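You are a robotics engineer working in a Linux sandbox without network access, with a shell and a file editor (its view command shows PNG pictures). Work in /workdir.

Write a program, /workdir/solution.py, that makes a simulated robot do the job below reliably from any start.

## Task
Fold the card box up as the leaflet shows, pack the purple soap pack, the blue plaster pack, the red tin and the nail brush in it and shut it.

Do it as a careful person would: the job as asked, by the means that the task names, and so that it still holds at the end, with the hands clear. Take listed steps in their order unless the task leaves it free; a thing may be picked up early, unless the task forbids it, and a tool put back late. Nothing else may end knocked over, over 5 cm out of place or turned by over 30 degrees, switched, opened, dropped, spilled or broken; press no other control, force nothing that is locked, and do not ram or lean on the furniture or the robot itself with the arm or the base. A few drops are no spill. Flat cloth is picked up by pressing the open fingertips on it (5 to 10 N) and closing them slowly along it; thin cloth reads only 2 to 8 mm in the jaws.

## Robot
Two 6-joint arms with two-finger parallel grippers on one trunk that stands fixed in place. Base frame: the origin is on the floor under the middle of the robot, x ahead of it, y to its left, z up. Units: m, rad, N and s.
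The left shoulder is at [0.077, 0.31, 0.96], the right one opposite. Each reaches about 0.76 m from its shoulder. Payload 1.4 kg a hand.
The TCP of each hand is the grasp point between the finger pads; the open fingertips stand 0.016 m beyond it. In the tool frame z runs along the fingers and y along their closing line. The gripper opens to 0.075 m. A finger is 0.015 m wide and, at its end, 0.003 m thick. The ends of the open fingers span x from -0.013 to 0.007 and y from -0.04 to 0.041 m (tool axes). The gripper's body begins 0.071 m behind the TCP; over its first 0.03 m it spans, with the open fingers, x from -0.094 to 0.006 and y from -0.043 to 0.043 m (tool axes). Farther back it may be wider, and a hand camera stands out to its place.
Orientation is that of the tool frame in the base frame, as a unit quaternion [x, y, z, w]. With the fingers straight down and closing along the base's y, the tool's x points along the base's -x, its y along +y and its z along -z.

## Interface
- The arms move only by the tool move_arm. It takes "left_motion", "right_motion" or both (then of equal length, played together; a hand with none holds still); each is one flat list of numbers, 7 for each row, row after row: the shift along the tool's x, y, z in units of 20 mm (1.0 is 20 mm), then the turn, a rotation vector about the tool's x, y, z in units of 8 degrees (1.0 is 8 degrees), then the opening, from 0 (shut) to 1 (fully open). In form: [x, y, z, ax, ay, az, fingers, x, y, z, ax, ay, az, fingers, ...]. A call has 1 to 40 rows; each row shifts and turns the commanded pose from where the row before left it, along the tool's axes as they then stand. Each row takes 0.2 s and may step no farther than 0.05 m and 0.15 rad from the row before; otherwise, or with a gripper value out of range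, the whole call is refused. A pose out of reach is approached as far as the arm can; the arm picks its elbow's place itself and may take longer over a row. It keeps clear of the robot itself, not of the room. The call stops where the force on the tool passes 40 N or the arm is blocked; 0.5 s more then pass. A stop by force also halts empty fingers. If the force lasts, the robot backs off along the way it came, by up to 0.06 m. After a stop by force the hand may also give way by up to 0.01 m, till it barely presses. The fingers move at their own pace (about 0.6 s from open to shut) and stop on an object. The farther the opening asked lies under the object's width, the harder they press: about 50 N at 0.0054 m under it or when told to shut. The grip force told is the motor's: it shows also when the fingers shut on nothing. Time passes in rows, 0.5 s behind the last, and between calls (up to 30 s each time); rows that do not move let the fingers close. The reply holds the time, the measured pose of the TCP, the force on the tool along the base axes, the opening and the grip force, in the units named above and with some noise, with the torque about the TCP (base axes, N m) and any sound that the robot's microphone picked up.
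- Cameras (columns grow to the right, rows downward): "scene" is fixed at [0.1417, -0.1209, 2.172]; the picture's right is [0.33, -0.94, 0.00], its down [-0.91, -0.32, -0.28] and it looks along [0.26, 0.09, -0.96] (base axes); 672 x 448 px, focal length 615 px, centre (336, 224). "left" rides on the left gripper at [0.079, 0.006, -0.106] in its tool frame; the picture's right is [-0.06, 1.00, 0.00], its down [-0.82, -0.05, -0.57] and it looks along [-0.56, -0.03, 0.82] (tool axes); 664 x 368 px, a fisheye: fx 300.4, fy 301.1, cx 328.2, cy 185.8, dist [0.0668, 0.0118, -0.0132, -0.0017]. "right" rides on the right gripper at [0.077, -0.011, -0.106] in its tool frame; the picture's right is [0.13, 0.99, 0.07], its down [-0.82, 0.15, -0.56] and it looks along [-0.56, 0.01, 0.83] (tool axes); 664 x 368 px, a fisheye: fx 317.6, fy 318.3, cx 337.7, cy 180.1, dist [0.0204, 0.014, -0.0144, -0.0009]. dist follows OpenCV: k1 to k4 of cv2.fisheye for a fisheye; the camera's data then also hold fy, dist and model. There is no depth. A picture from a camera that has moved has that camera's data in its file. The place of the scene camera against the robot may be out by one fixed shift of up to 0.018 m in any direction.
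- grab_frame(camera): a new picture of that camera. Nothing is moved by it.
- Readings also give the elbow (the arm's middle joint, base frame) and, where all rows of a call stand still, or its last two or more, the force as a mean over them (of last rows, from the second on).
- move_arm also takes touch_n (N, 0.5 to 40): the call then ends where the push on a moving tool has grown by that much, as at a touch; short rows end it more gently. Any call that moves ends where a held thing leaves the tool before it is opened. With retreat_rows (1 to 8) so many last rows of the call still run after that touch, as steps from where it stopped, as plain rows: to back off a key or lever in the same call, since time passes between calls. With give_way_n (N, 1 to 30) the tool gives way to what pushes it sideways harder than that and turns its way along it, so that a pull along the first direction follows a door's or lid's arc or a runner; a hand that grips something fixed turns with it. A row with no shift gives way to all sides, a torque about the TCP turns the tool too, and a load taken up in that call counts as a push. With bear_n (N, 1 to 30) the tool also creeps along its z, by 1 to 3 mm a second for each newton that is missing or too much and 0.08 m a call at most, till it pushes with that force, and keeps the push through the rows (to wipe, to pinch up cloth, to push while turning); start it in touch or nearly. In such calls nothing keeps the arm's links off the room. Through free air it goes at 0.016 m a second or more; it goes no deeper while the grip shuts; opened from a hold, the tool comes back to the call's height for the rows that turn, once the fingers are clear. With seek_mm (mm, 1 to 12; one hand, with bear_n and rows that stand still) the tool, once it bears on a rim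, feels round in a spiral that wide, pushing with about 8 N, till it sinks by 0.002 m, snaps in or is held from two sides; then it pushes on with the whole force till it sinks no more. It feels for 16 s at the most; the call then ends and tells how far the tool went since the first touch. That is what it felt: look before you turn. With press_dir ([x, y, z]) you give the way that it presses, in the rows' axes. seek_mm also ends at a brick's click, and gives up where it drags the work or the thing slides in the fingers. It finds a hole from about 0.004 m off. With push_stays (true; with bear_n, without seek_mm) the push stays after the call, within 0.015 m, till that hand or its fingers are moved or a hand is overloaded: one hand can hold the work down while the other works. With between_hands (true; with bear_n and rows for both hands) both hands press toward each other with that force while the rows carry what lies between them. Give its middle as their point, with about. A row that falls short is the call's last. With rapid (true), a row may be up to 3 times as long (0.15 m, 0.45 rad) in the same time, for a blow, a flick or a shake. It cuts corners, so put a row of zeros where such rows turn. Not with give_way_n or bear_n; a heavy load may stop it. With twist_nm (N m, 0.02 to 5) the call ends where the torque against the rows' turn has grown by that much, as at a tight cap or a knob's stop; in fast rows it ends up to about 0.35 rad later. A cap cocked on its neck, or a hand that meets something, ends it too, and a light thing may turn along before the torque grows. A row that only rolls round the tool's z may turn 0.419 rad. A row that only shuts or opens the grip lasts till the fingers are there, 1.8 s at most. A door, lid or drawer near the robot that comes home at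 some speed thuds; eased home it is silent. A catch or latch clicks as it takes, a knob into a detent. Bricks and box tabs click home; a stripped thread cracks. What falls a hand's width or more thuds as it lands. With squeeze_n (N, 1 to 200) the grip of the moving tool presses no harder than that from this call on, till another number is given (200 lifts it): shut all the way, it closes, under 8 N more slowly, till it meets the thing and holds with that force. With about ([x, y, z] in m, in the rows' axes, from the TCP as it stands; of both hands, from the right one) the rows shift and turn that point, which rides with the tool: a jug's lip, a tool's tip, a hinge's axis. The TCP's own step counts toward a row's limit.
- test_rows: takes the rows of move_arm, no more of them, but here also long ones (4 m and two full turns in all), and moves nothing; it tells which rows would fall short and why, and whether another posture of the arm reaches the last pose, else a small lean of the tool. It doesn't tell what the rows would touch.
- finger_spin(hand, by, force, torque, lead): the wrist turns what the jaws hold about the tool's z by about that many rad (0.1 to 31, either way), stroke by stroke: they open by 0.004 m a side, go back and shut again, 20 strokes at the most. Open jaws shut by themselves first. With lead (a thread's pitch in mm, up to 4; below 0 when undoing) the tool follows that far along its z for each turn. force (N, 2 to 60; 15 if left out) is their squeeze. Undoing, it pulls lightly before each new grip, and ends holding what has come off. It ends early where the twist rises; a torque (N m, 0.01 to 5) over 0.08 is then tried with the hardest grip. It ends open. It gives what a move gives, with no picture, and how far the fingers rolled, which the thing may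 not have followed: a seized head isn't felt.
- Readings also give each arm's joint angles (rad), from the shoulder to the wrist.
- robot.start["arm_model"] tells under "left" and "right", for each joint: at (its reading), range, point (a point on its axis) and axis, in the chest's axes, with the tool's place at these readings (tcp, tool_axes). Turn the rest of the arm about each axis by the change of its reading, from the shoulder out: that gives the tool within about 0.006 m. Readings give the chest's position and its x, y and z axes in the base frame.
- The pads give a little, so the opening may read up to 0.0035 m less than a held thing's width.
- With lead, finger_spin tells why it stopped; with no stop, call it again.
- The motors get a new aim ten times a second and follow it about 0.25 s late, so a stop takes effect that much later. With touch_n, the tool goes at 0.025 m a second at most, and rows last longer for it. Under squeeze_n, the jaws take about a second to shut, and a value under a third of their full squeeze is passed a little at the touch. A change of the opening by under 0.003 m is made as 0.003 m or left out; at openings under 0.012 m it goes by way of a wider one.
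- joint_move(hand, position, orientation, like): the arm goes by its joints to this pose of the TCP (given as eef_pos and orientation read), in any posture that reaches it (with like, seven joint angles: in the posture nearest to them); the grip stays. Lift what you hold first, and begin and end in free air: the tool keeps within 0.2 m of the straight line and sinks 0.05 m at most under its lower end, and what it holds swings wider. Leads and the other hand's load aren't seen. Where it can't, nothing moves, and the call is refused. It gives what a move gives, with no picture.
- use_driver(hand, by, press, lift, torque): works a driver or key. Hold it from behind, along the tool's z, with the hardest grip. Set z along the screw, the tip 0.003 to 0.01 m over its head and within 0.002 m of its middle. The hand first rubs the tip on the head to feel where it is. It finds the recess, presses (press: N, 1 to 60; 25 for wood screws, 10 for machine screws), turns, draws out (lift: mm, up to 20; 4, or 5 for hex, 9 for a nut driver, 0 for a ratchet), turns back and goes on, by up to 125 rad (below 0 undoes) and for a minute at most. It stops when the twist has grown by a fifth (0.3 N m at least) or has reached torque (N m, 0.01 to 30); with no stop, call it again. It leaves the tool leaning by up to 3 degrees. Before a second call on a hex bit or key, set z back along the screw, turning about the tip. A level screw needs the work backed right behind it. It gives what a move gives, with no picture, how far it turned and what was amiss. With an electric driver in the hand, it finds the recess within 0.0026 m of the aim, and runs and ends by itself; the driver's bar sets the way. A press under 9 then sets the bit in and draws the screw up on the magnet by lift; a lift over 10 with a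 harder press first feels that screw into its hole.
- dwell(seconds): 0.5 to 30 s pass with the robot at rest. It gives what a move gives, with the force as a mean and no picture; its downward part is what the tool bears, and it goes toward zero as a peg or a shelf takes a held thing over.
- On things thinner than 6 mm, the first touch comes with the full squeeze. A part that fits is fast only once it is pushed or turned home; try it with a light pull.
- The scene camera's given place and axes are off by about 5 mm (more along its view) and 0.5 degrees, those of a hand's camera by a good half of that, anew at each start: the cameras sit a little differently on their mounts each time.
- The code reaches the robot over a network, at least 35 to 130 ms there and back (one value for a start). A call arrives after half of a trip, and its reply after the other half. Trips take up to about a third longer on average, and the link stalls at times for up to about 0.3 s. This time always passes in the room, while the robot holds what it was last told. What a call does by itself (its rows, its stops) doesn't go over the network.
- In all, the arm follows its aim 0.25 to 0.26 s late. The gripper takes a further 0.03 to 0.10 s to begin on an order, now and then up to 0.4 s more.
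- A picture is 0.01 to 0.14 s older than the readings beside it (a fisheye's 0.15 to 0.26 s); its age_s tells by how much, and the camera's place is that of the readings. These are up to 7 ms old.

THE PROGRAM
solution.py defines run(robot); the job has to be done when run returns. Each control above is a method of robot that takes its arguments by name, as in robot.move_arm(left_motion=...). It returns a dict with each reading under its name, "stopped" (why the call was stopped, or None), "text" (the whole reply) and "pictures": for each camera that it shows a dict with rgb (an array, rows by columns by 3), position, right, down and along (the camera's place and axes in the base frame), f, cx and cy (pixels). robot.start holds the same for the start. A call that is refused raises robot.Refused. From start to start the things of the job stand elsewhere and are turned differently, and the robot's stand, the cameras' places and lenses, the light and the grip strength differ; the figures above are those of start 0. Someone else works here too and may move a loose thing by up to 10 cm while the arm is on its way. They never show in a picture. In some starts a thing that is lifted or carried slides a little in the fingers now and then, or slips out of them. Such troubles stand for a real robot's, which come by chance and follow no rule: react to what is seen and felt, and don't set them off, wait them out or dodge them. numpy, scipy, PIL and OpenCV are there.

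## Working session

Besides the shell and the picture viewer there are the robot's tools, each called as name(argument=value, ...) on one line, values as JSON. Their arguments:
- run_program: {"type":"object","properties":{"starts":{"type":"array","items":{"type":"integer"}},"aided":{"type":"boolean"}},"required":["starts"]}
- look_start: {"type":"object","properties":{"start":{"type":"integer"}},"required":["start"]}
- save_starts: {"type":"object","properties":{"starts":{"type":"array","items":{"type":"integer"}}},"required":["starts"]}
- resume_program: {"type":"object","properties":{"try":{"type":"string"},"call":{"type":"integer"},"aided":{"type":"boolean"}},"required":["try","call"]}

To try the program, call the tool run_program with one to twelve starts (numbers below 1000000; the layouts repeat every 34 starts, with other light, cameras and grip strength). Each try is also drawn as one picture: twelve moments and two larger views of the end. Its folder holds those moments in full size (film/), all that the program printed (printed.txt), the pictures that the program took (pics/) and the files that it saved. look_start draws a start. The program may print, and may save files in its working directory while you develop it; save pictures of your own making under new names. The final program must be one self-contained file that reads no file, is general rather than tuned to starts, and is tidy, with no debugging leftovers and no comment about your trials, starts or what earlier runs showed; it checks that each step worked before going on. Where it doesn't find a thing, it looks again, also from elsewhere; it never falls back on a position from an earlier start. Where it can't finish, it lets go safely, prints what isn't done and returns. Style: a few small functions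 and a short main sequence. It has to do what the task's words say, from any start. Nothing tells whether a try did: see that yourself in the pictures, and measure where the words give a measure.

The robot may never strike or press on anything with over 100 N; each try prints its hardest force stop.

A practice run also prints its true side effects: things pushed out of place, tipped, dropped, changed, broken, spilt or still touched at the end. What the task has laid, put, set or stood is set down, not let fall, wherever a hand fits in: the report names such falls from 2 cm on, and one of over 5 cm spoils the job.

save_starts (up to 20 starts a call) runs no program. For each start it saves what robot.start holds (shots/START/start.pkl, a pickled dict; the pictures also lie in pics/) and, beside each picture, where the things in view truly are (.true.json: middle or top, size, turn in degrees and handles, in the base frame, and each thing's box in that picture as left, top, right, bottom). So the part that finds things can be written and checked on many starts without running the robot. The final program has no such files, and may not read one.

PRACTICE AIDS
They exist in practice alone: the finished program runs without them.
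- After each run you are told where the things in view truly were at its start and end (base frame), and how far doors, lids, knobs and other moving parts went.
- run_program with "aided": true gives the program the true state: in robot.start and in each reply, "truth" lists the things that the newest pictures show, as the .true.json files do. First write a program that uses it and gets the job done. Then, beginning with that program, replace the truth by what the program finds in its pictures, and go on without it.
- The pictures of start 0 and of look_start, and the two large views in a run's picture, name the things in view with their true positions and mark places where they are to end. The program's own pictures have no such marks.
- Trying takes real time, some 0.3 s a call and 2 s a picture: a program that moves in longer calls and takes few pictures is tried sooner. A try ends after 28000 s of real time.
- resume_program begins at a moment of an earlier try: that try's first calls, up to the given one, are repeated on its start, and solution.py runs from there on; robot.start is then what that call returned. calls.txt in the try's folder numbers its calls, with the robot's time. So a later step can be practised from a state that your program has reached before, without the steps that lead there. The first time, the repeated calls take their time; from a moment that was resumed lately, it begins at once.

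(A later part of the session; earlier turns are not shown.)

```bash
cd /workdir/dev; cat src/72_fold.py src/75_pack.py
```

```text
# ---------------------------------------------------------------- folding

PIN = 5  # how far from the crease the inner finger pins a panel


def on_face(radius, angle):
    return radius * cos(angle) - HALF * sin(angle), radius * sin(angle) + HALF * cos(angle)


def crack(bench, arm, name, pose, flip, most):
    """Pin a flat panel by its crease with one finger, clamp its edge with the other and rock it, till it stays up a little."""
    span, rest = DEPTH[name] - PIN, bench.angles[name]

    def at(tilt, width, jaw, force):
        lever = -flip * width * (0.5 if tilt > -1 else 0.1)
        return step(bench.place @ pose(*on_face(PIN, tilt + 3), width, tilt), jaw, -force * Z, lever)

    def check():
        if arm.width < span * cos(rest) - 9:
            raise Trouble("the fingers lost the card's edge")

    meet_edge(bench, arm, name, pose, flip, DEPTH[name], -HALF, span + 2, -8)
    arm.move(at(-3, span, span + 2, 13), pace=2)
    arm.grip(0, 12)
    check()
    arm.move(*(at(tilt, arm.width, 0, 13) for tilt in np.linspace(0, most, 4)), pace=3)
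    check()
    rest, arm.jaw = springs_to(most + 3) + 2, arm.width
    arm.move(at(rest + 2, arm.width, arm.width - 3, 8), pace=6)
    arm.move(at(rest, span + 5, span + 5, 7), at(-3, span + 5, span + 5, 7), pace=6, squeeze_n=200)
    bench.angles[name] = rest


def scoop(bench, arm, name, pose, flip):
    """Close the jaws on a panel that is off the table, which stands it up between them. Gives the tips' height on it."""
    depth, angle = DEPTH[name], bench.angles[name]
    radius = max(PIN, depth - 17 / sin(angle + 3))
    width, bite = (depth - radius) * cos(angle + 3) + 3 * sin(angle), (depth - radius) * sin(angle + 3)

    def at(radius, angle, width, jaw, force, up=0):
        return step(bench.place @ shift(z=up) @ pose(*on_face(radius, angle), width, -3), jaw, -force * Z, -flip * width / 3)

    arm.move(at(radius, angle, width + 10, width + 10, 5), at(radius, angle, width, max(width - 3, 14), 7), pace=5)
    for widths in np.array_split(np.linspace(width - 3, 3, 9)[1:], 3):
        arm.move(*(at(depth - np.hypot(bite, w + 2), atan(bite, w + 2) - 3, w, w * (w > 12), 6) for w in widths), pace=3)
    return depth - bite


def fold_wall(bench, name):
    """Pinch a flat side up off the table and bend it over in the jaws."""

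    def way(along, flip, tilt):
        pose = astride(name, along, 0, flip)
        return [pose(DEPTH[name] + 14, -HALF, -48, -8), pose(3, 6, 42, tilt), pose(*on_face(34, 90 + tilt), 3, tilt), pose(22, 14, 46, -9),
                pose(0, 70, 50, 0)]

    plan = bench.choose(product((-40, 0, 40), (1, -1), (46, 54)), way, [{name: 0}] * 3, lambda along, flip, tilt: abs(along) / 80 - tilt / 2,
                        on=carry(CREASE[name], 70 * X))
    arm, (along, flip, tilt) = plan.arm, plan.option
    pose = astride(name, along, 0, flip)
    bench.begin(plan, 50)
    if bench.angles[name] < 13:
        crack(bench, arm, name, pose, flip, tilt)
    radius = scoop(bench, arm, name, pose, flip)
    for share in (0, 0.3, 0.7, 1, 0.7, 0.3, 0):
        arm.move(step(bench.place @ pose(*on_face(radius, 90 + share * tilt), 3, share * tilt), 0, -4 * Z), pace=5)
    bench.angles[name] = springs_to(85 + tilt)
    arm.release()
    bench.end(plan, name)


def tipped(name, angle):
    """The blank rolled up about this crease, with the crease's panel flat on the table."""
    return {name: angle, "tipped": rolled(name, angle)}


def tip_over(bench, name):
    """Take the blank by a side and roll it up over a panel that stays flat on the table. The other side has to be pinned for that."""
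    walls, at = [side for side in SIDES if side != name], carry(CREASE[name], 45 * X if name in SIDES else 58 * X)
    spots = carry(CREASE[name], [(20, along, HALF) for along in (0, 30, -30, 55, -55)]).tolist() if name in SIDES else ()

    def course(most):
        return [tipped(name, angle) | {side: wall for side in walls if spots} for angle, wall in np.linspace((0, 112), (most, 55), 6)]

    grasp = Grasp(bench, walls, 34, (-45, -20, 0, 20, 45), course, (105, 95, 85) if spots else (90, 80), on=at, spots=spots)
    grasp.lead(grasp.states[1:], 1 if spots else 3, at)
    bench.robot.dwell(seconds=20)
    grasp.lead(grasp.states[::-1], 1)
    bench.angles[name] = springs_to(grasp.most) + 4
    grasp.drop(name, *walls)


def ray(angle):
    return np.array([cos(angle), 0, sin(angle)])


def spots_near(point, ys=(-160, -110, -40, 0, 40, 110, 170, 210, 250)):
    return sorted(product((-50, 0, 50), ys), key=lambda spot: length(spot - point[:2]))


def flatten(bench, name, most):
    """Plough a standing wall over and press it down, so that it springs back to upright."""
    depth, rest, crease = DEPTH[name], bench.angles[name], CREASE[name]
    course = np.linspace(rest, most, 9)

    def stroke(along, heading, steepest, slant):
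        """Poses and forces in the crease's frame; the side of the fingers that meets the wall overhangs by slope."""
        flank = atan(max(0.95 * cos(heading), 0) + 0.2 * abs(sin(heading)), 1)
        for angle in course:
            slope = min(steepest, angle - 25)
            tip = depth * ray(angle) - 17 * ray(max(angle, 90 + slope)) + 5 * ray(angle - 90) + along * Y
            aslant = max(0, 105 + slope - angle)
            force = ray(angle + 90 + aslant) * strain(name, angle, rest) / ((depth - 17 * (aslant < 10)) * cos(min(aslant, 70)))
            yield shift(*tip) @ turn(Y, flank - slope) @ turn(X, slant) @ turn(Z, 180 + heading) @ DOWN, force

    def way(*option):
        tips = [crease @ tip for tip, _ in stroke(*option)][::2]
        return tips + [shift(*(12 + 0.3 * max(75 - rest, 0)) * crease[:3, 0] + up * Z) @ tips[0] for up in (0, 45)]

    states = [{"tilt": bench.angles["back"] * (name in WINGS), name: angle} for angle in course[::2]]
    options = product((0, 15 * name[1]) if name in WINGS else (-25, 25), range(-120, 121, 20), (25, 40), (-25, 0, 25))
    spots = spots_near(carry(crease, -110 * X), (170, 210, 240) if name in WINGS else (-40, 0, 40, 110, -110))
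    plan = bench.choose(options, way, states, lambda _, heading, slope, slant: abs(heading) / 30 - slope / 15 + abs(slant) / 12,
                        on=carry(crease, -5 * X), spots=spots)
    bench.begin(plan, 0, 1.5 * crease[:3, 0] - 12 * Z)
    arm, at = plan.arm, bench.place @ crease
    path = [step(at @ tip, 0, at[:3, :3] @ force) for tip, force in stroke(*plan.option)]
    arm.move(step(bench.place @ plan.way[-2], 0))
    arm.move(*path, pace=7)
    if most > 120:
        arm.insist(at[:3, :3] @ ray(most + 76))
    bench.robot.dwell(seconds=25)
    back = [tip for (tip, _, _), angle in zip(path, course) if angle > 65][::-1]
    arm.move(*(step(tip, 0) for tip in back), step(shift(*10 * at[:3, 0] + 50 * Z) @ back[-1], 0), pace=12)
    bench.angles[name] = max(82, springs_to(most) + 5)
    bench.end(plan, name, *["tilt"] * (name in WINGS))


BLADE = np.array([(x, y * t, -h) for h, t, xs in ((0, 2, (6, -5)), (20, 5.5, (6, -24))) for x in xs for y in (1, -1)])


def fold_ear(bench, name, most):
    """Sweep an ear round with the shut fingers, while the other hand pins the blank."""
    _, s, end = name
    rest = bench.angles[name]
    course = np.linspace(rest, most, 9)
    ears = [bench.frames({name: angle})[name] for angle in course]

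    def stroke(heading, follow, toward, lean):
        for angle, ear in zip(course, ears):
            normal = ear[:3, 2]
            style = turn((-sin(toward), cos(toward), 0), lean) @ turn(Z, 90 * end + heading + follow * s * end * (angle - 90)) @ DOWN
            blade = carry(style, BLADE)
            tip = carry(ear, (40, -s * end * 38, -HALF)) - blade.mean(0) - normal * ((blade - blade.mean(0)) @ normal).max()
            yield shift(*tip) @ style, normal * (angle - max(rest, springs_to(angle))) / 45

    def way(*option):
        tips = [tip for tip, _ in stroke(*option)][::2]
        return tips + [shift(*-14 * ears[0][:3, 2] * (1, 1, 0) + up * Z) @ tips[0] for up in (0, 45)]

    leans = [(0, 0), *product(range(0, 360, 45), (15, 30))]
    options = [(heading, follow, *lean) for heading, follow, lean in product(range(-90, 91, 30), (0, 0.6), leans)]
    plan = bench.choose(options, way, [{name: angle} for angle in course[::2]],
                        lambda heading, follow, _, lean: abs(heading) / 15 - 3 * follow + lean / 8, spots=spots_near(ears[0][:3, 3]))
    bench.begin(plan, 0)
    path = [step(bench.place @ tip, 0, bench.place[:3, :3] @ force) for tip, force in stroke(*plan.option)]
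    plan.arm.move(step(bench.place @ plan.way[-2], 0))
    plan.arm.move(*path, pace=7)
    bench.robot.dwell(seconds=20)
    plan.arm.move(*(step(tip, 0) for tip, _, _ in path[:4:-1]), step(shift(z=50) @ path[4][0], 0), pace=12)
    bench.angles[name] = springs_to(most) + 5
    bench.end(plan, name, PARENT[name])


ROLL = ("front", "rim", "inner")


def curl_rim(bench, name):
    """Twist the inner wall, which stands out into the air, with the front wall nearly on the table."""
    rest = bench.angles["front"]

    def course(most):
        stages = (rest, 0), (25, 45), (15, 90), (15, most), (20, springs_to(most)), (rest - 12, springs_to(most))
        return [{"front": low, name: angle} for low, angle in stages]

    grasp = Grasp(bench, ["inner"], 52, (-25, 0, 25), course, (130, 115), on=CREASE["front"][:3, 3])
    grasp.lead(grasp.states[1:4], 1, CREASE["front"][:3, 3])
    bench.robot.dwell(seconds=5)
    grasp.lead(grasp.states[4:])
    bench.angles |= grasp.states[-1]
    grasp.drop(*ROLL)


def roll_front(bench, name):
    """One finger raises the front wall and rolls it over the ears, then the jaws pinch the two layers together."""
    crease, rest = CREASE["front"], [bench.angles[part] for part in ROLL]
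    stages = [(*rest, -55, 0, 0), (70, rest[1], rest[2], -55, 0.7, 0.5), (84, rest[1], rest[2], -45, 0.8, 1.5), (80, 62, 45, -35, -1, 2.5),
              (78, 68, 57, None, -1, 4), (80, 72, 70, None, -1, 3), (83, 72, 83, None, 0, 0), (86, 72, 96, None, 1, -1), (90, 72, 108, None, 2, -1)]

    def stroke(along, slant, flip):
        pose = astride("front", along, slant, flip)
        for *angles, tilt, inward, down in stages:
            face = inverse(crease) @ bench.frames(dict(zip(ROLL, angles)))[name]
            tip, width = carry(face, (33, 0, -HALF)), 55
            if tilt is None:
                span = 22 * ray(angles[0]) + HALF * X - tip
                width, tilt = length(span), min(atan(span[2], span[0]), angles[0] - 90)
            yield pose(tip[0], tip[2], width, tilt), width, crease[:3, :3] @ (-inward, 0, -down)

    def way(*option):
        tips = [point[0] for point in stroke(*option)]
        return tips + [shift(*crease[:3, :3] @ (out, 0, up)) @ tips[0] for out, up in ((35, 0), (55, 50))]

    plan = bench.choose(product((0,), (-20, 0, 20), (1, -1)), way, [dict(zip(ROLL, stage)) for stage in stages],
                        lambda along, slant, flip: abs(slant) / 5, on=[(x, -82, 0) for x in (-60, 60)], spots=[(0, y) for y in (30, 45, 60)])
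    bench.begin(plan, 50, -2 * Y - 12 * Z)
    arm, inward = plan.arm, bench.place[:3, 1]
    arm.move(step(bench.place @ plan.way[-2], 50))
    for k, (tip, width, force) in enumerate(stroke(*plan.option)):
        arm.move(step(bench.place @ tip, width * (width > 12), bench.place[:3, :3] @ force, -plan.option[2] * width / 2), pace=5, squeeze_n=30)
        if arm.width < 1:
            raise Trouble("the fingers slid off the wall")
        if k > 1:
            arm.insist(inward, 3, 2)
            arm.insist(-inward, 3, 2)
    arm.grip(0, 8)
    arm.move(step(bench.place @ astride("front", *plan.option)(-8, 12, 10, 0), 0, 2 * inward - 16 * Z), pace=2)
    bench.angles |= dict.fromkeys([*ROLL, *SIDES, *EARS[2:]], 90)
    arm.release(75)
    bench.end(plan, *ROLL)


def twist(bench, name, most):
    """Crease a panel of the raised lid by turning it in the jaws, while the other hand pins the bottom."""
    states = [{name: angle} for angle in (*np.linspace(50, most, 4), springs_to(most) + 5)]
    stand_level(bench)
    grasp = Grasp(bench, [name], 22, (0, 25 * name[1]) if name in WINGS else (-30, 0, 30), lambda _: states, ahead=50 - bench.angles[name],
                  arms=[bench.lid_arm()], spots=[(0, 0), (0, -20), (0, -40)])
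    grasp.lead(states)
    bench.angles |= states[-1]
    grasp.drop(name)


# ---------------------------------------------------------------- packing

SLOTS = {"nail brush": (-32, 46, 0), "tin": (52, 42, 0), "plaster pack": (38, -28, 0), "soap pack": (-42, -20, 90)}  # x, y and turn in the box
GENTLE = 8  # N of squeeze
HANDY = 490  # how far from a shoulder a thing can be taken from straight above
APART = 45  # mm that a thing has to lie off the blank


def handy(points):
    return np.min([length((points - shoulder(side))[..., :2]) for side in SIDE], axis=0) < HANDY


def plan_carry(bench, item, goals, place, askew):
    """A plan, for the blank at this place, to bring an item to the first of these goals that can be reached; or None.
    The jaws may come askew by some angles, since they turn the item as they shut."""
    others = [other for other in bench.items if other is not item]
    tops = np.concatenate([card_points(bench.frames())] + [carry(inverse(place), other.top()) for other in others])
    turns = [(yaw, 0) for yaw in range(0, 360, 20)] if item.name == "tin" else list(product((0, 180), askew))
    yaw, off, lean, sway = np.array([(*how, lean, sway) for how, lean, sway in product(turns, range(-70, 71, 10), (-8, 0, 8))]).T
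    holds = shift(z=7 + 30 * abs(sin(sway))) @ turn(X, sway) @ shift(z=6) @ turn(-Y, lean) @ shift(z=-6) @ DOWN
    picks = inverse(place) @ item.place @ turn(Z, yaw + off) @ holds
    fingers = carry(place @ picks, np.outer((0.5, -0.5), item.wide * Y))
    cramped = np.maximum(12 - np.min([other.distance(fingers) for other in others], axis=(0, 2)), 0)
    score = np.array([bench.rate(arm, picks[:, None], [{}], place) for arm in bench.arms])
    order = np.argsort(abs(lean) / 10 + abs(sway) / 3 + abs(off) / 3 + 2 * cramped - score, axis=None)
    for a, k in zip(*np.unravel_index(order[score.flat[order] > 2], score.shape)):
        arm, drops = bench.arms[a], goals @ holds[k]
        for drop in drops[bench.rate(arm, drops[:, None], [{}], place) > CLEAR][:8]:
            line = between(picks[k], drop, 9)
            near = length(tops[:, None, :2] - line[:, :2, 3]) < 50 + length((line[1] - line[0])[:2, 3])
            way = np.array([picks[k], *shift(z=(tops[:, 2:] * near).max(0) + 14) @ line, drop, picks[k] @ shift(z=-95)])
            if bench.rate(arm, way[None], [{}], place)[0] > 2:
                return Plan(AMPLE, arm, inverse(holds[k]), way, None)
    return None


def set_down(bench, item, goals, askew=(0,)):
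    """Pick an item up, after a close look at it, and set it down at one of these goals in the blank's frame."""
    for looked in (False, True):
        plan = plan_carry(bench, item, goals, bench.place, askew)
        if not plan:
            raise Trouble(f"no hand can carry the {item.name}")
        arm = plan.arm
        bench.park(arm.other)
        bench.travel(arm, bench.place @ plan.way[-1], item.wide)
        if not looked:
            bench.look(arm)
            if not item.measure(bench.views[:1], stacked(bench.place, bench.angles)):
                item.place = None
                raise Trouble(f"the {item.name} isn't where it was")
    pick, *flight, drop, _ = bench.place @ plan.way
    arm.move(step(shift(z=TALL + 5) @ pick, item.wide), pace=15)
    arm.settle()
    arm.move(step(pick, item.wide), pace=10)
    arm.settle()
    arm.grip(0, GENTLE)
    item.place = None
    for path, pace in (([step(tip, 0) for tip in flight], 20), ([step(drop, 0, -Z)], 8)):
        if abs(arm.width - item.size[1]) > 12:
            raise Trouble(f"the {item.name} is not in the hand")
        arm.settle()
        arm.move(*path, pace=pace)
    item.place = drop @ plan.option
    arm.grip(arm.width + 9)
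    arm.move(step(shift(z=65) @ drop, arm.jaw), pace=14)


def set_aside(bench, item, places):
    """Put an item where it is easy to take, well away from the blank in these places."""
    spots = carry(bench.table.edge, ground((200, 0, 0), (200, 560), 20)).reshape(-1, 3)
    room = [bench.table.margin(spots), bench.table.distance(spots) - 40, spots[:, 0] - PLATE[0] - 40]
    spots = spots[handy(spots) & (np.min(room + [other.distance(spots) - 20 for other in bench.items if other is not item], axis=0) > 55)]
    gaps = np.min([card_distance(spots, panel_frames(place, {})) for place in (*places, bench.home())], axis=0)
    order = np.argsort(length(spots - item.place[:3, 3]) / 5 - np.minimum(gaps, 180))
    spots = spots[order[gaps[order] > APART + 45]][::3]
    goals = inverse(bench.place) @ shift(*spots.T)[:, None] @ turn(Z, range(0, 360, 30))
    set_down(bench, item, goals.reshape(-1, 4, 4), range(-36, 37, 12))


def clear_table(bench, places):
    """Set aside what lies too near to the blank in these places."""
    for item in bench.items:
        if not item.packed and min(card_distance(item.top(), bench.frames(place=place)).min() for place in places) < APART:
            set_aside(bench, item, places)


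def slots(item):
    x, y, yaw = SLOTS[item.name]
    return shift(x, y, HALF) @ turn(Z, yaw + np.arange(0, 360, 30 if item.name == "tin" else 180))


def pack(bench, item):
    """Put an item into the box. What lies far off is fetched nearer first, and the box is slid to where all of it can be put in."""
    loose = [other for other in bench.items if not other.packed]

    def suits(place):
        return AMPLE * all(plan_carry(bench, other, slots(other), place, (0,)) for other in loose)

    stand_level(bench)
    for other in loose:
        if not handy(other.place[:3, 3]) and not plan_carry(bench, other, slots(other), bench.place, (0,)):
            set_aside(bench, other, [bench.place])
    if not suits(bench.place):
        slide(bench, bench.better_place(suits))
    set_down(bench, item, slots(item))
    item.packed = True
```

```bash
cd /workdir/dev; cat src/78_shut.py src/79_main.py; cat dry.py; cat d.sh; cat rep.py; cat aid.py
```

```text
# ---------------------------------------------------------------- shutting

SWING = [{"back": 90, "lid": angle} for angle in (30, 45, 58)]


def swing_lid(bench):
    """One hand braces the front wall. The other, wide open, pushes the back wall up with one finger and tips the lid over with the other."""
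    arm, frames = bench.lid_arm(), bench.frames()
    lid = np.linspace(frames["lid"][:3, 3], frames["flap"][:3, 3])
    low = lid[-1, 2] < 125
    start = lid[-1, 1] - 30 if low else lid[lid[:, 2] < 125, 1].max() + 30
    jaws = [73] * 4 + [73 * (not low)] * 3

    def plough(lean, slant, flip):
        course = [(84, 35, lean), (84, 35, 54), (84, 35, 42), (start + 25 - 100 * low, 35, lean)]
        course += [(start + back, z, lean) for back, z in ((25 * (not low), 35), (55, 35), (70, 70))]
        return [shift(0, y, z) @ turn(Z, 90) @ turn(Y, tilt) @ turn(X, slant) @ shift(-jaw / 2) @ turn(Z, -90 * flip) @ DOWN
                for (y, z, tilt), jaw in zip(course, jaws)]

    def brace(lean, slant, heading):
        tip = shift(0, -86, 25) @ turn(Z, -90) @ turn(Y, lean) @ turn(X, slant) @ turn(Z, heading) @ DOWN
        return [tip] * len(SWING) + [shift(0, -20, up) @ tip for up in (0, 50)]

    plan = bench.choose(product((62, 70), range(-40, 41, 20), (1, -1)), plough, SWING, lambda lean, slant, flip: abs(slant) / 10 - lean / 3, [arm])
    prop = bench.choose(product((35, 50), (-20, 0, 20), range(-180, 180, 30)), brace, SWING, lambda lean, slant, heading: abs(slant) / 10,
                        [arm.other], False)
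    bench.begin(prop, 0)
    bench.approach(arm, plan.way[-1], jaws[-1])
    (*_, stop, before, over), tips, back = bench.place @ prop.way, bench.place @ plan.way, bench.place[:3, 1]
    arm.other.move(step(before, 0), step(stop, 0), pace=10)
    arm.move(*(step(tip, jaw) for tip, jaw in zip(tips[:2:-1], jaws[:2:-1])), pace=12)
    for tip in tips[:3]:
        together({arm: [step(tip, 73, -3.5 * back)], arm.other: [step(stop, 0, 3 * back)]}, pace=6)
    bench.angles |= SWING[-1]
    together({arm: [step(arm.target, 73, -2 * Z)], arm.other: [step(stop, 0)]}, pace=6)
    arm.other.move(step(before, 0), step(over, 0), pace=10)


def tuck_flap(bench):
    """The free hand rests one fingertip on the lid, presses the flap in with the other and leads it down behind the front wall."""
    backstop, jaw, lean = bench.lid_arm(), 60, 28
    points = [(62, 35, 0), (66, 6, 0), (72, 6, 0), (78, 6, 0), (78, 16, 4), (78, 20, 50), (56, 35, 30)]

    def way(pitch, flip):
        hand = turn(-Y, 90 + lean) @ shift(z=jaw / 2 - HALF) @ clasp((jaw * sin(lean) - 2) / cos(lean), 0, 180 + pitch, flip)
        return [bench.frames({"back": 90, "lid": lid, "flap": 0})["flap"] @ shift(out, 0, -up) @ hand for lid, out, up in points]

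    plan = bench.choose(product(range(-30, 31, 15), (1, -1)), way, [{"lid": lid} for lid, _, _ in points], lambda pitch, flip: abs(pitch) / 10,
                        [backstop.other], False)
    arm = plan.arm
    bench.approach(arm, plan.way[-1], jaw)
    back = bench.place[:3, 1]
    for tip, (lid, out, up) in zip(bench.place @ plan.way, points[:-1]):
        squeeze = 4 * (out < 10) * back
        together({arm: [step(tip, jaw, squeeze - (up == 0) * (lid - 58) / 8 * Z)], backstop: [step(backstop.target, 73, -squeeze)]}, pace=6)
        if lid == 66:
            arm.insist(back, 3, 3)
    backstop.release(60, 73)
    bench.angles |= {"back": 87, "lid": 82, "flap": 92}
    bench.end(plan, "lid", "back")


def press_lid(bench):
    """Press the lid down flush with the walls."""
    idle = bench.lid_arm()
    pin = bench.find_pin(idle, inverse(bench.place) @ idle.target, [(0, -45, 52)], [FLAT], bench.place)
    bench.press(idle.other, pin, 0 * Z)
    idle.other.insist(-Z, 1)
    bench.robot.dwell(seconds=30)
    bench.angles |= {"lid": 92, "flap": 88}
    bench.end(Plan(0, idle, None, None, pin), "lid")


# ---------------------------------------------------------------- the job


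def until(bench, done, task, stroke, *args):
    """Do a stroke till it is seen to have worked; after trouble, take the hands away and look at everything again."""
    for _ in range(5):
        if done():
            return
        try:
            lost = [item for item in bench.items if item.place is None]
            if lost:
                find_items(bench, lost)
            clear_table(bench, [bench.place])
            stroke(bench, *args)
        except (Trouble, bench.robot.Refused) as trouble:
            print(f"{task}: {trouble}")
            bench.withdraw()
            bench.look(bench.arms[0], "tilt", *HINGE)
    if not done():
        raise Trouble(f"could not {task}")


def fold(bench, stroke, name, least, *args):
    until(bench, lambda: bench.angles[name] >= least, f"fold {name}", stroke, name, *args)


def fold_tray(bench):
    near, far = sorted(SIDES, key=lambda name: (bench.place @ CREASE[name])[0, 3])
    fold(bench, fold_wall, far, 55)
    fold(bench, tip_over, near, 38)
    for side in (near, far):
        fold(bench, flatten, side, 79, 148)
    for ear in EARS:
        fold(bench, fold_ear, ear, 77, 150)
    for side in (near, far):
        fold(bench, flatten, side, 77, 102)
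    fold(bench, tip_over, "front", 33)
    fold(bench, curl_rim, "rim", 40)
    fold(bench, roll_front, "inner", 80)


def fold_lid(bench):
    fold(bench, tip_over, "back", 30)
    for wing in WINGS:
        fold(bench, twist, wing, 42, 120)
    fold(bench, twist, "flap", 58, 135)
    for wing in WINGS:
        fold(bench, flatten, wing, 90, 160)


def shut(bench):
    swing_lid(bench)
    tuck_flap(bench)


def run(robot):
    bench, left = Bench(robot), "folded, packed or shut"
    try:
        survey(bench)
        fold_tray(bench)
        fold_lid(bench)
        left = "packed or shut"
        for item in bench.items:
            until(bench, lambda: item.packed, f"pack the {item.name}", pack, item)
        left = "shut"
        until(bench, lambda: bench.angles["back"] + bench.angles["lid"] > 160, "tuck the lid in", shut)
        until(bench, lambda: bench.angles["back"] + bench.angles["lid"] > 177, "press the lid down", press_lid)
    except (Trouble, robot.Refused) as trouble:
        bench.withdraw()
        print(f"The box is not {left}: {trouble}")
"""kinematic dry run of the whole job on layouts; look is a no-op"""
exec(open("/workdir/dev/off.py").read())
import traceback
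class Mock:
    class Refused(Exception): pass
    def __init__(s,n):
        s.start=shot(n)[0];s.T={h:tip_of(s.start,h)@inverse(TIP) for h in SIDE};s.r=dict(s.start);s.r['text']='';s.sq=200;s.t=0;s.calls=0;s.w={h:.075 for h in SIDE}
    def move_arm(s,**kw):
        s.r=dict(s.r);s.sq=kw.get('squeeze_n',s.sq);s.calls+=1
        for h in SIDE:
            rows=np.reshape(kw.get(h+'_motion',[]),(-1,7));s.t+=.2*len(rows)+.3
            for row in rows:
                s.T[h]=s.T[h]@nudge(row[:3]*20,row[3:6]*8);s.r[h+'_width']=row[6]*.075 if row[6] else .0025 if s.sq>20 else (.047 if s.w[h]>.074 else .033) if s.sq==8 else .042
                if row[6]: s.w[h]=row[6]*.075
            if kw and not len(rows): continue
            j=solve_joints(h,s.T[h]@TIP);g=SIDE[h];a=B.arms[h=='right']
            if kw and abs(j-a.goal).max()<25: j=a.goal-a.slack(a.goal)
            s.r[h+'_joint angles']=np.radians([-g*j[0],j[1],0,j[2]+90,j[3]+90,g*j[4]+90,g*j[5]]);s.r[h+'_eef_pos']=s.T[h][:3,3]/1e3;s.r[h+'_orientation']=Rotation.from_matrix(s.T[h][:3,:3]).as_quat()
        return s.r
    def dwell(s,seconds): s.t+=seconds;return s.r
    def joint_move(s,hand,position,orientation,**k): return s.r
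OUT=[];VERB=os.environ.get('V')
def say(*a): OUT.append(' '.join(map(str,a)))
def short(n): return n if isinstance(n,str) else n.name[:4] if isinstance(n,Item) else n[0][0]+''.join('+-'[v<0] for v in n[1:])
def survey(b):
    global B;B=b;o=bench_of(N);b.place,b.table,b.items=o.place,o.table,o.items
    for it in b.items:
        if it.place is None: it.place=shift(400,-520,b.place[2,3]-1.5);it.size=np.array(it.size)
        it.last=it.place
    for a in b.arms: a.move(*(step(tip,JAW) for tip in a.tip(np.linspace(a.goal,TUCKED,16))))
    b.park()
def find_items(b,items):
    for it in items: it.place=it.last
LOOKS=0
def look(b,*a):
    global LOOKS;LOOKS+=1
Bench.look=look;Item.measure=lambda *a:True
def wrapf(name,f):
    g=globals()[name]
    def h(*a,**k): return f(g,*a,**k)
    globals()[name]=h
def _sl(g,b,p): say(f'[{CUR}>{p[0,3]:.0f},{p[1,3]:.0f}/{yaw(p):.0f}]');g(b,p)
def _as(g,b,it,p): g(b,it,p);it.last=it.place;say(f'({short(it)} {it.place[0,3]:.0f},{it.place[1,3]:.0f})' if VERB else f'({short(it)})')
def until(b,done,task,stroke,*args):
    global CUR;CUR=stroke.__name__[:5]+(' '+short(args[0]) if args else '')
    if not done() or stroke is flatten: clear_table(b,[b.place]);stroke(b,*args)
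wrapf('slide',_sl);wrapf('set_aside',_as)
_tr=Bench.travel;_mv=Arm.move
def move(a,*p,**k):
    if k.get('pace')==45:
        r=B.room(a,a.solve(np.array([s[0] for s in p]))[0],B.place,avoid=a.other.balls(a.other.joints))
        if r.min()<0: say(f'!room {CUR} {r[0]:.0f} {r.min():.0f} {r[-1]:.0f}')
    _mv(a,*p,**k)
Arm.move=move
if VERB:
    _ch=Bench.choose
    def ch(b,*a,**k): p=_ch(b,*a,**k);say('\n',CUR,p.arm.side[0],p.option,round(p.score),'' if p.pin is None else p.pin[:3,3]);return p
    Bench.choose=ch
Bench.withdraw=lambda b:say('FAIL',CUR,[f'{f.name}' for f in traceback.extract_tb(sys.exc_info()[2])][-4:],sys.exc_info()[1])
import io,contextlib
if __name__=='__main__':
  for N in map(int,sys.argv[1:]):
    OUT.clear();LOOKS=0;CUR='';t0=time.time();m=Mock(N)
    with contextlib.redirect_stdout(io.StringIO()):
        try: run(m)
        except Exception: say('CRASH',CUR,traceback.format_exc()[-500:])
    print(N,f'{time.time()-t0:.0f}s',*([f'robot {m.t:.0f}s calls {m.calls} looks {LOOKS}'] if VERB else []),*OUT,flush=True)
#!/bin/bash
cd /workdir/dev; export OMP_NUM_THREADS=1; (seq 0 33 | xargs -P2 -n2 python3 dry.py) | sort -n > /tmp/dry.txt
def rep(f,*pairs):
    import glob;f=glob.glob(f'/workdir/dev/src/{f}*.py')[0] if f[0].isdigit() else f'/workdir/dev/{f}';s=open(f).read()
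    for a,b in zip(pairs[::2],pairs[1::2]):
        if s.count(a)!=1: print('!!',s.count(a),'x',a[:70])
        s=s.replace(a,b)
    open(f,'w').write(s)

# ======== dev layer
import pickle,sys
class Tap:
    def __init__(s,robot): s._r=robot;s.start=robot.start;s.Refused=robot.Refused;s.log=[dict(name='start',kw={},r=s._strip(robot.start))];s.truth={};s._t(robot.start)
    def _strip(s,r): return {k:({c:{a:b for a,b in p.items() if a!='rgb'} for c,p in v.items()} if k=='pictures' else v) for k,v in r.items()}
    def _t(s,r):
        s.fresh=r.get('truth',[])
        for t in r.get('truth',[]): s.truth[t['name'].replace('card box ','')]=t
    def __getattr__(s,n):
        def f(**kw):
            r=getattr(s._r,n)(**kw);s.log.append(dict(name=n,kw=kw,r=s._strip(r)));s._t(r)
            if n!='grab_frame':
              for l in r['text'].split('\n'):
                if l and not l.startswith(('left_','right_','chest','time_s','stops so far','left joints allow','right joints allow')): print('   >>',l[:200])
            return r
        return f
np.set_printoptions(suppress=True,precision=1,linewidth=220)
TN={'front':'front wall','rim':'wall top','inner':'inner wall','back':'back wall','lid':'lid','flap':'lid flap'}
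for s,n in((1,'right'),(-1,'left')): TN.update({('side',s):n+' side',('wing',s):n+' lid wing',('ear',s,1):n+' back ear',('ear',s,-1):n+' front ear'})
AB={k:''.join(w[0] for w in v.split()) for k,v in TN.items()}
def I(v): return ','.join(str(int(round(x))) for x in v)
def true_angles(): return {k:TAP.truth.get(v,{'now':globals().get('DRY',{}).get(k,0)})['now'] for k,v in TN.items()}
def box_true():
    t=TAP.truth['card box'];now={x['name'].replace('card box ',''):x for x in TAP.fresh}
    P={'left side':(-96.6,0),'right side':(96.6,0),'front wall':(0,-81.6),'back wall':(0,81.6)}
    a=np.array([(0,0)]+[P[k] for k in P if k in now]);c=1000*np.array([t['centre']]+[now[k]['pivot'] for k in P if k in now])
    x=least_squares(lambda x:np.r_[(carry(shift(x[0],x[1])@turn(Z,x[2]),np.c_[a,0*a[:,0]])-c)[:,:2].ravel(),x[2]-t['yaw']],[*c[0,:2],t['yaw']]).x
    return shift(x[0],x[1],BOXZ)@turn(Z,x[2])
BOXZ=742.5;LAST={};QUIET=('travel','lift','press','find_flat')
def state(full=False):
    t=TAP.truth['card box'];now=dict(box=f"{I(1000*np.array(t['centre'][:2]))}/{t['yaw']:.0f}"+(f"t{t['tilt']}" if t['tilt'] else ''),**{AB[k]:int(round(v)) for k,v in true_angles().items()})
    out=' '.join(f'{k}={v}' for k,v in now.items() if (v if full else LAST.get(k,0)!=v));LAST.update(now);return f'#{len(TAP.log)-1+CALL0} '+out
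_together=together
def together(p,**k):
    _together(p,**k);who=sys._getframe(1).f_code.co_name
    if who=='move': who=sys._getframe(2).f_code.co_name
    if who in QUIET: return
    B=inverse(BENCH.place);o=f"{who} {state()}"
    for a in p:
        T=B@a.pose;o+=f" |{a.side[0]} {I(T[:3,3])} e{I((T-B@a.target)[:3,3])} F{I(B[:3,:3]@a.push())} w{a.width:.1f}"
    print(o)
_choose=Bench.choose
def choose(b,*a,**k):
    r=_choose(b,*a,**k);print('CHOSE',sys._getframe(1).f_code.co_name,r[0].side,r[1]);return r
Bench.choose=choose
CALL0=0;PAD=3000
IN={'soap pack':'purple soap pack','plaster pack':'blue plaster pack','tin':'red tin','nail brush':'nail brush'}
def YAW(p): return atan(p[1,0],p[0,0])
def run(robot):
    global TAP
    TAP=Tap(robot)
    try: main(TAP)
    except Exception:
        import traceback;print('\n'.join(l[:110] for l in traceback.format_exc().split('\n') if 'File' in l or 'Error' in l or 'Refused' in l or 'Trouble:' in l)[-600:])
    finally:
        if TAP.truth: print('END',state(True))
        pickle.dump(TAP.log,open('log.pkl','wb'));print(' '*PAD)
```

```bash
cd /workdir; cat dev/off.py; cat dev/p.sh dev/v.sh dev/mont.py; ls; ls -d runs/* tries/* 2>/dev/null | tail -5
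```

```text
"""offline helpers: loads src + pictures"""
import glob,json,pickle,sys,time,os
for f in sorted(glob.glob('/workdir/dev/src/[1-7]*.py')): exec(compile(open(f).read(),f,'exec'))
np.set_printoptions(suppress=True,precision=1,linewidth=220)
def pic(f):
    d=json.load(open(f[:-4]+'.json'));d=d.get('camera',d) if isinstance(d.get('camera'),dict) else d
    d={k:np.array(v) if isinstance(v,list) else v for k,v in d.items()};d['rgb']=cv2.imread(f)[...,::-1].copy();return d
def shot(n):
    s=pickle.load(open(f'/workdir/shots/{n}/start.pkl','rb'))
    return s,{t['name']:t for f in glob.glob(f'/workdir/shots/{n}/pics/*.true.json') for t in json.load(open(f))['things']}
def yaw(p): return atan(p[1,0],p[0,0])
def wrap(a): return (a+180)%360-180
def draw(view,pose,frames,reach=3,k=2):
    im=cv2.resize(view.lens['rgb'][...,::-1],None,fx=k,fy=k,interpolation=cv2.INTER_CUBIC);d=view.match(pose,frames,reach)[1].dev
    for m,n,o,t,i in zip(d['middle'],d['normal'],d['offset'],d['trust'],d['inner']):
        P=lambda u:tuple(int(v) for v in np.clip((u+.5)*k,-9999,9999))
        if t>0: cv2.line(im,P(m),P(m+n*o),(255,255,255),1)
        cv2.circle(im,P(m),1,((255,0,0) if i else (0,0,255)) if t>0 else ((255,255,0) if i else (0,0,0)),-1)
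    return im
def sheet(ims,cols=2,scale=1):
    h=max(i.shape[0] for i in ims);w=max(i.shape[1] for i in ims);M=np.zeros((h*-(-len(ims)//cols),w*cols,3),np.uint8)
    for k,i in enumerate(ims): M[k//cols*h:k//cols*h+i.shape[0],k%cols*w:k%cols*w+i.shape[1]]=i
    cv2.imwrite('/workdir/v/m.png',cv2.resize(M,None,fx=scale,fy=scale,interpolation=cv2.INTER_AREA))
def replay(d):
    """the calls of a run, with their pictures"""
    L=pickle.load(open(d+'/log.pkl','rb'));F=sorted(glob.glob(d+'/pics/*.png'),key=lambda f:int(os.path.basename(f).split('_')[0]))
    S=[f for f in F if '/000_' in f];F=[f for f in F if f not in S]
    for f in S: L[0]['r']['pictures'][f[:-4].split('_')[-1]]['rgb']=cv2.imread(f)[...,::-1].copy()
    for l,f in zip([l for l in L if l['name']=='grab_frame'],F): l['r']['pictures'][l['kw']['camera']]['rgb']=cv2.imread(f)[...,::-1].copy();l['file']=f
    return L
def bench_of(n):
    from types import SimpleNamespace as NS
    s,T=shot(n);b=Bench(NS(start=s));t=T['card box'];b.place=shift(*1000*np.array(t['centre']))@turn(Z,t['yaw'])
    b.table=Table.__new__(Table);b.table.leaflet,b.table.edge=pickle.load(open(f'/workdir/shots/{n}/table.pkl','rb'))
    for it,nm in zip(b.items,('purple soap pack','blue plaster pack','red tin','nail brush')):
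        t=T.get(nm)
        if t: it.place,it.size=shift(*1000*np.array(t['centre'][:2]),1000*t['foot_top_z'][0])@turn(Z,t['yaw']),1000*np.array(t['size'][:2])
    if n==1: b.table.edge=shift(255,0,b.table.edge[2,3])@turn(Z,-9)
    b.table.ends=pickle.load(open(f'/workdir/shots/{n}/ends.pkl','rb'))
    return b
#!/bin/bash
d=$(ls -dt /workdir/runs/*/ | head -1); echo $d; tr -s ' ' < $d/printed.txt | sed 's/\[ /[/g'
#!/bin/bash
cd /workdir; dev/p.sh | cut -c1-260 | tail -${1:-70}; d=$(ls -dt runs/*/|head -1); python3 dev/mont.py 2 1 $(ls $d/pics/*.png 2>/dev/null| tail -${2:-1}) $(ls $d/film/*.png | tail -1)
import sys,glob
from PIL import Image,ImageDraw
def mont(files,out,cols=2,scale=1.0,gamma=1.0):
    ims=[Image.open(f).convert('RGB') for f in files]
    w=int(max(i.width for i in ims)*scale);h=int(max(i.height for i in ims)*scale)
    M=Image.new('RGB',(w*cols,h*((len(ims)+cols-1)//cols)))
    for k,(i,f) in enumerate(zip(ims,files)):
        i=i.resize((int(i.width*scale),int(i.height*scale)),Image.LANCZOS).point(lambda v:int(255*(v/255)**gamma))
        ImageDraw.Draw(i).text((3,3),f.split('/')[-1],fill=(255,255,0))
        M.paste(i,((k%cols)*w,(k//cols)*h))
    M.save(out)
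if __name__=='__main__':
    mont(sys.argv[3:],'/workdir/v/m.png',int(sys.argv[1]),float(sys.argv[2]),0.8)
dev
pics
runs
shots
solution.py
start0
v
runs/070_start37
runs/070_start39
runs/070_start44
runs/071_start42
runs/071_start58
```

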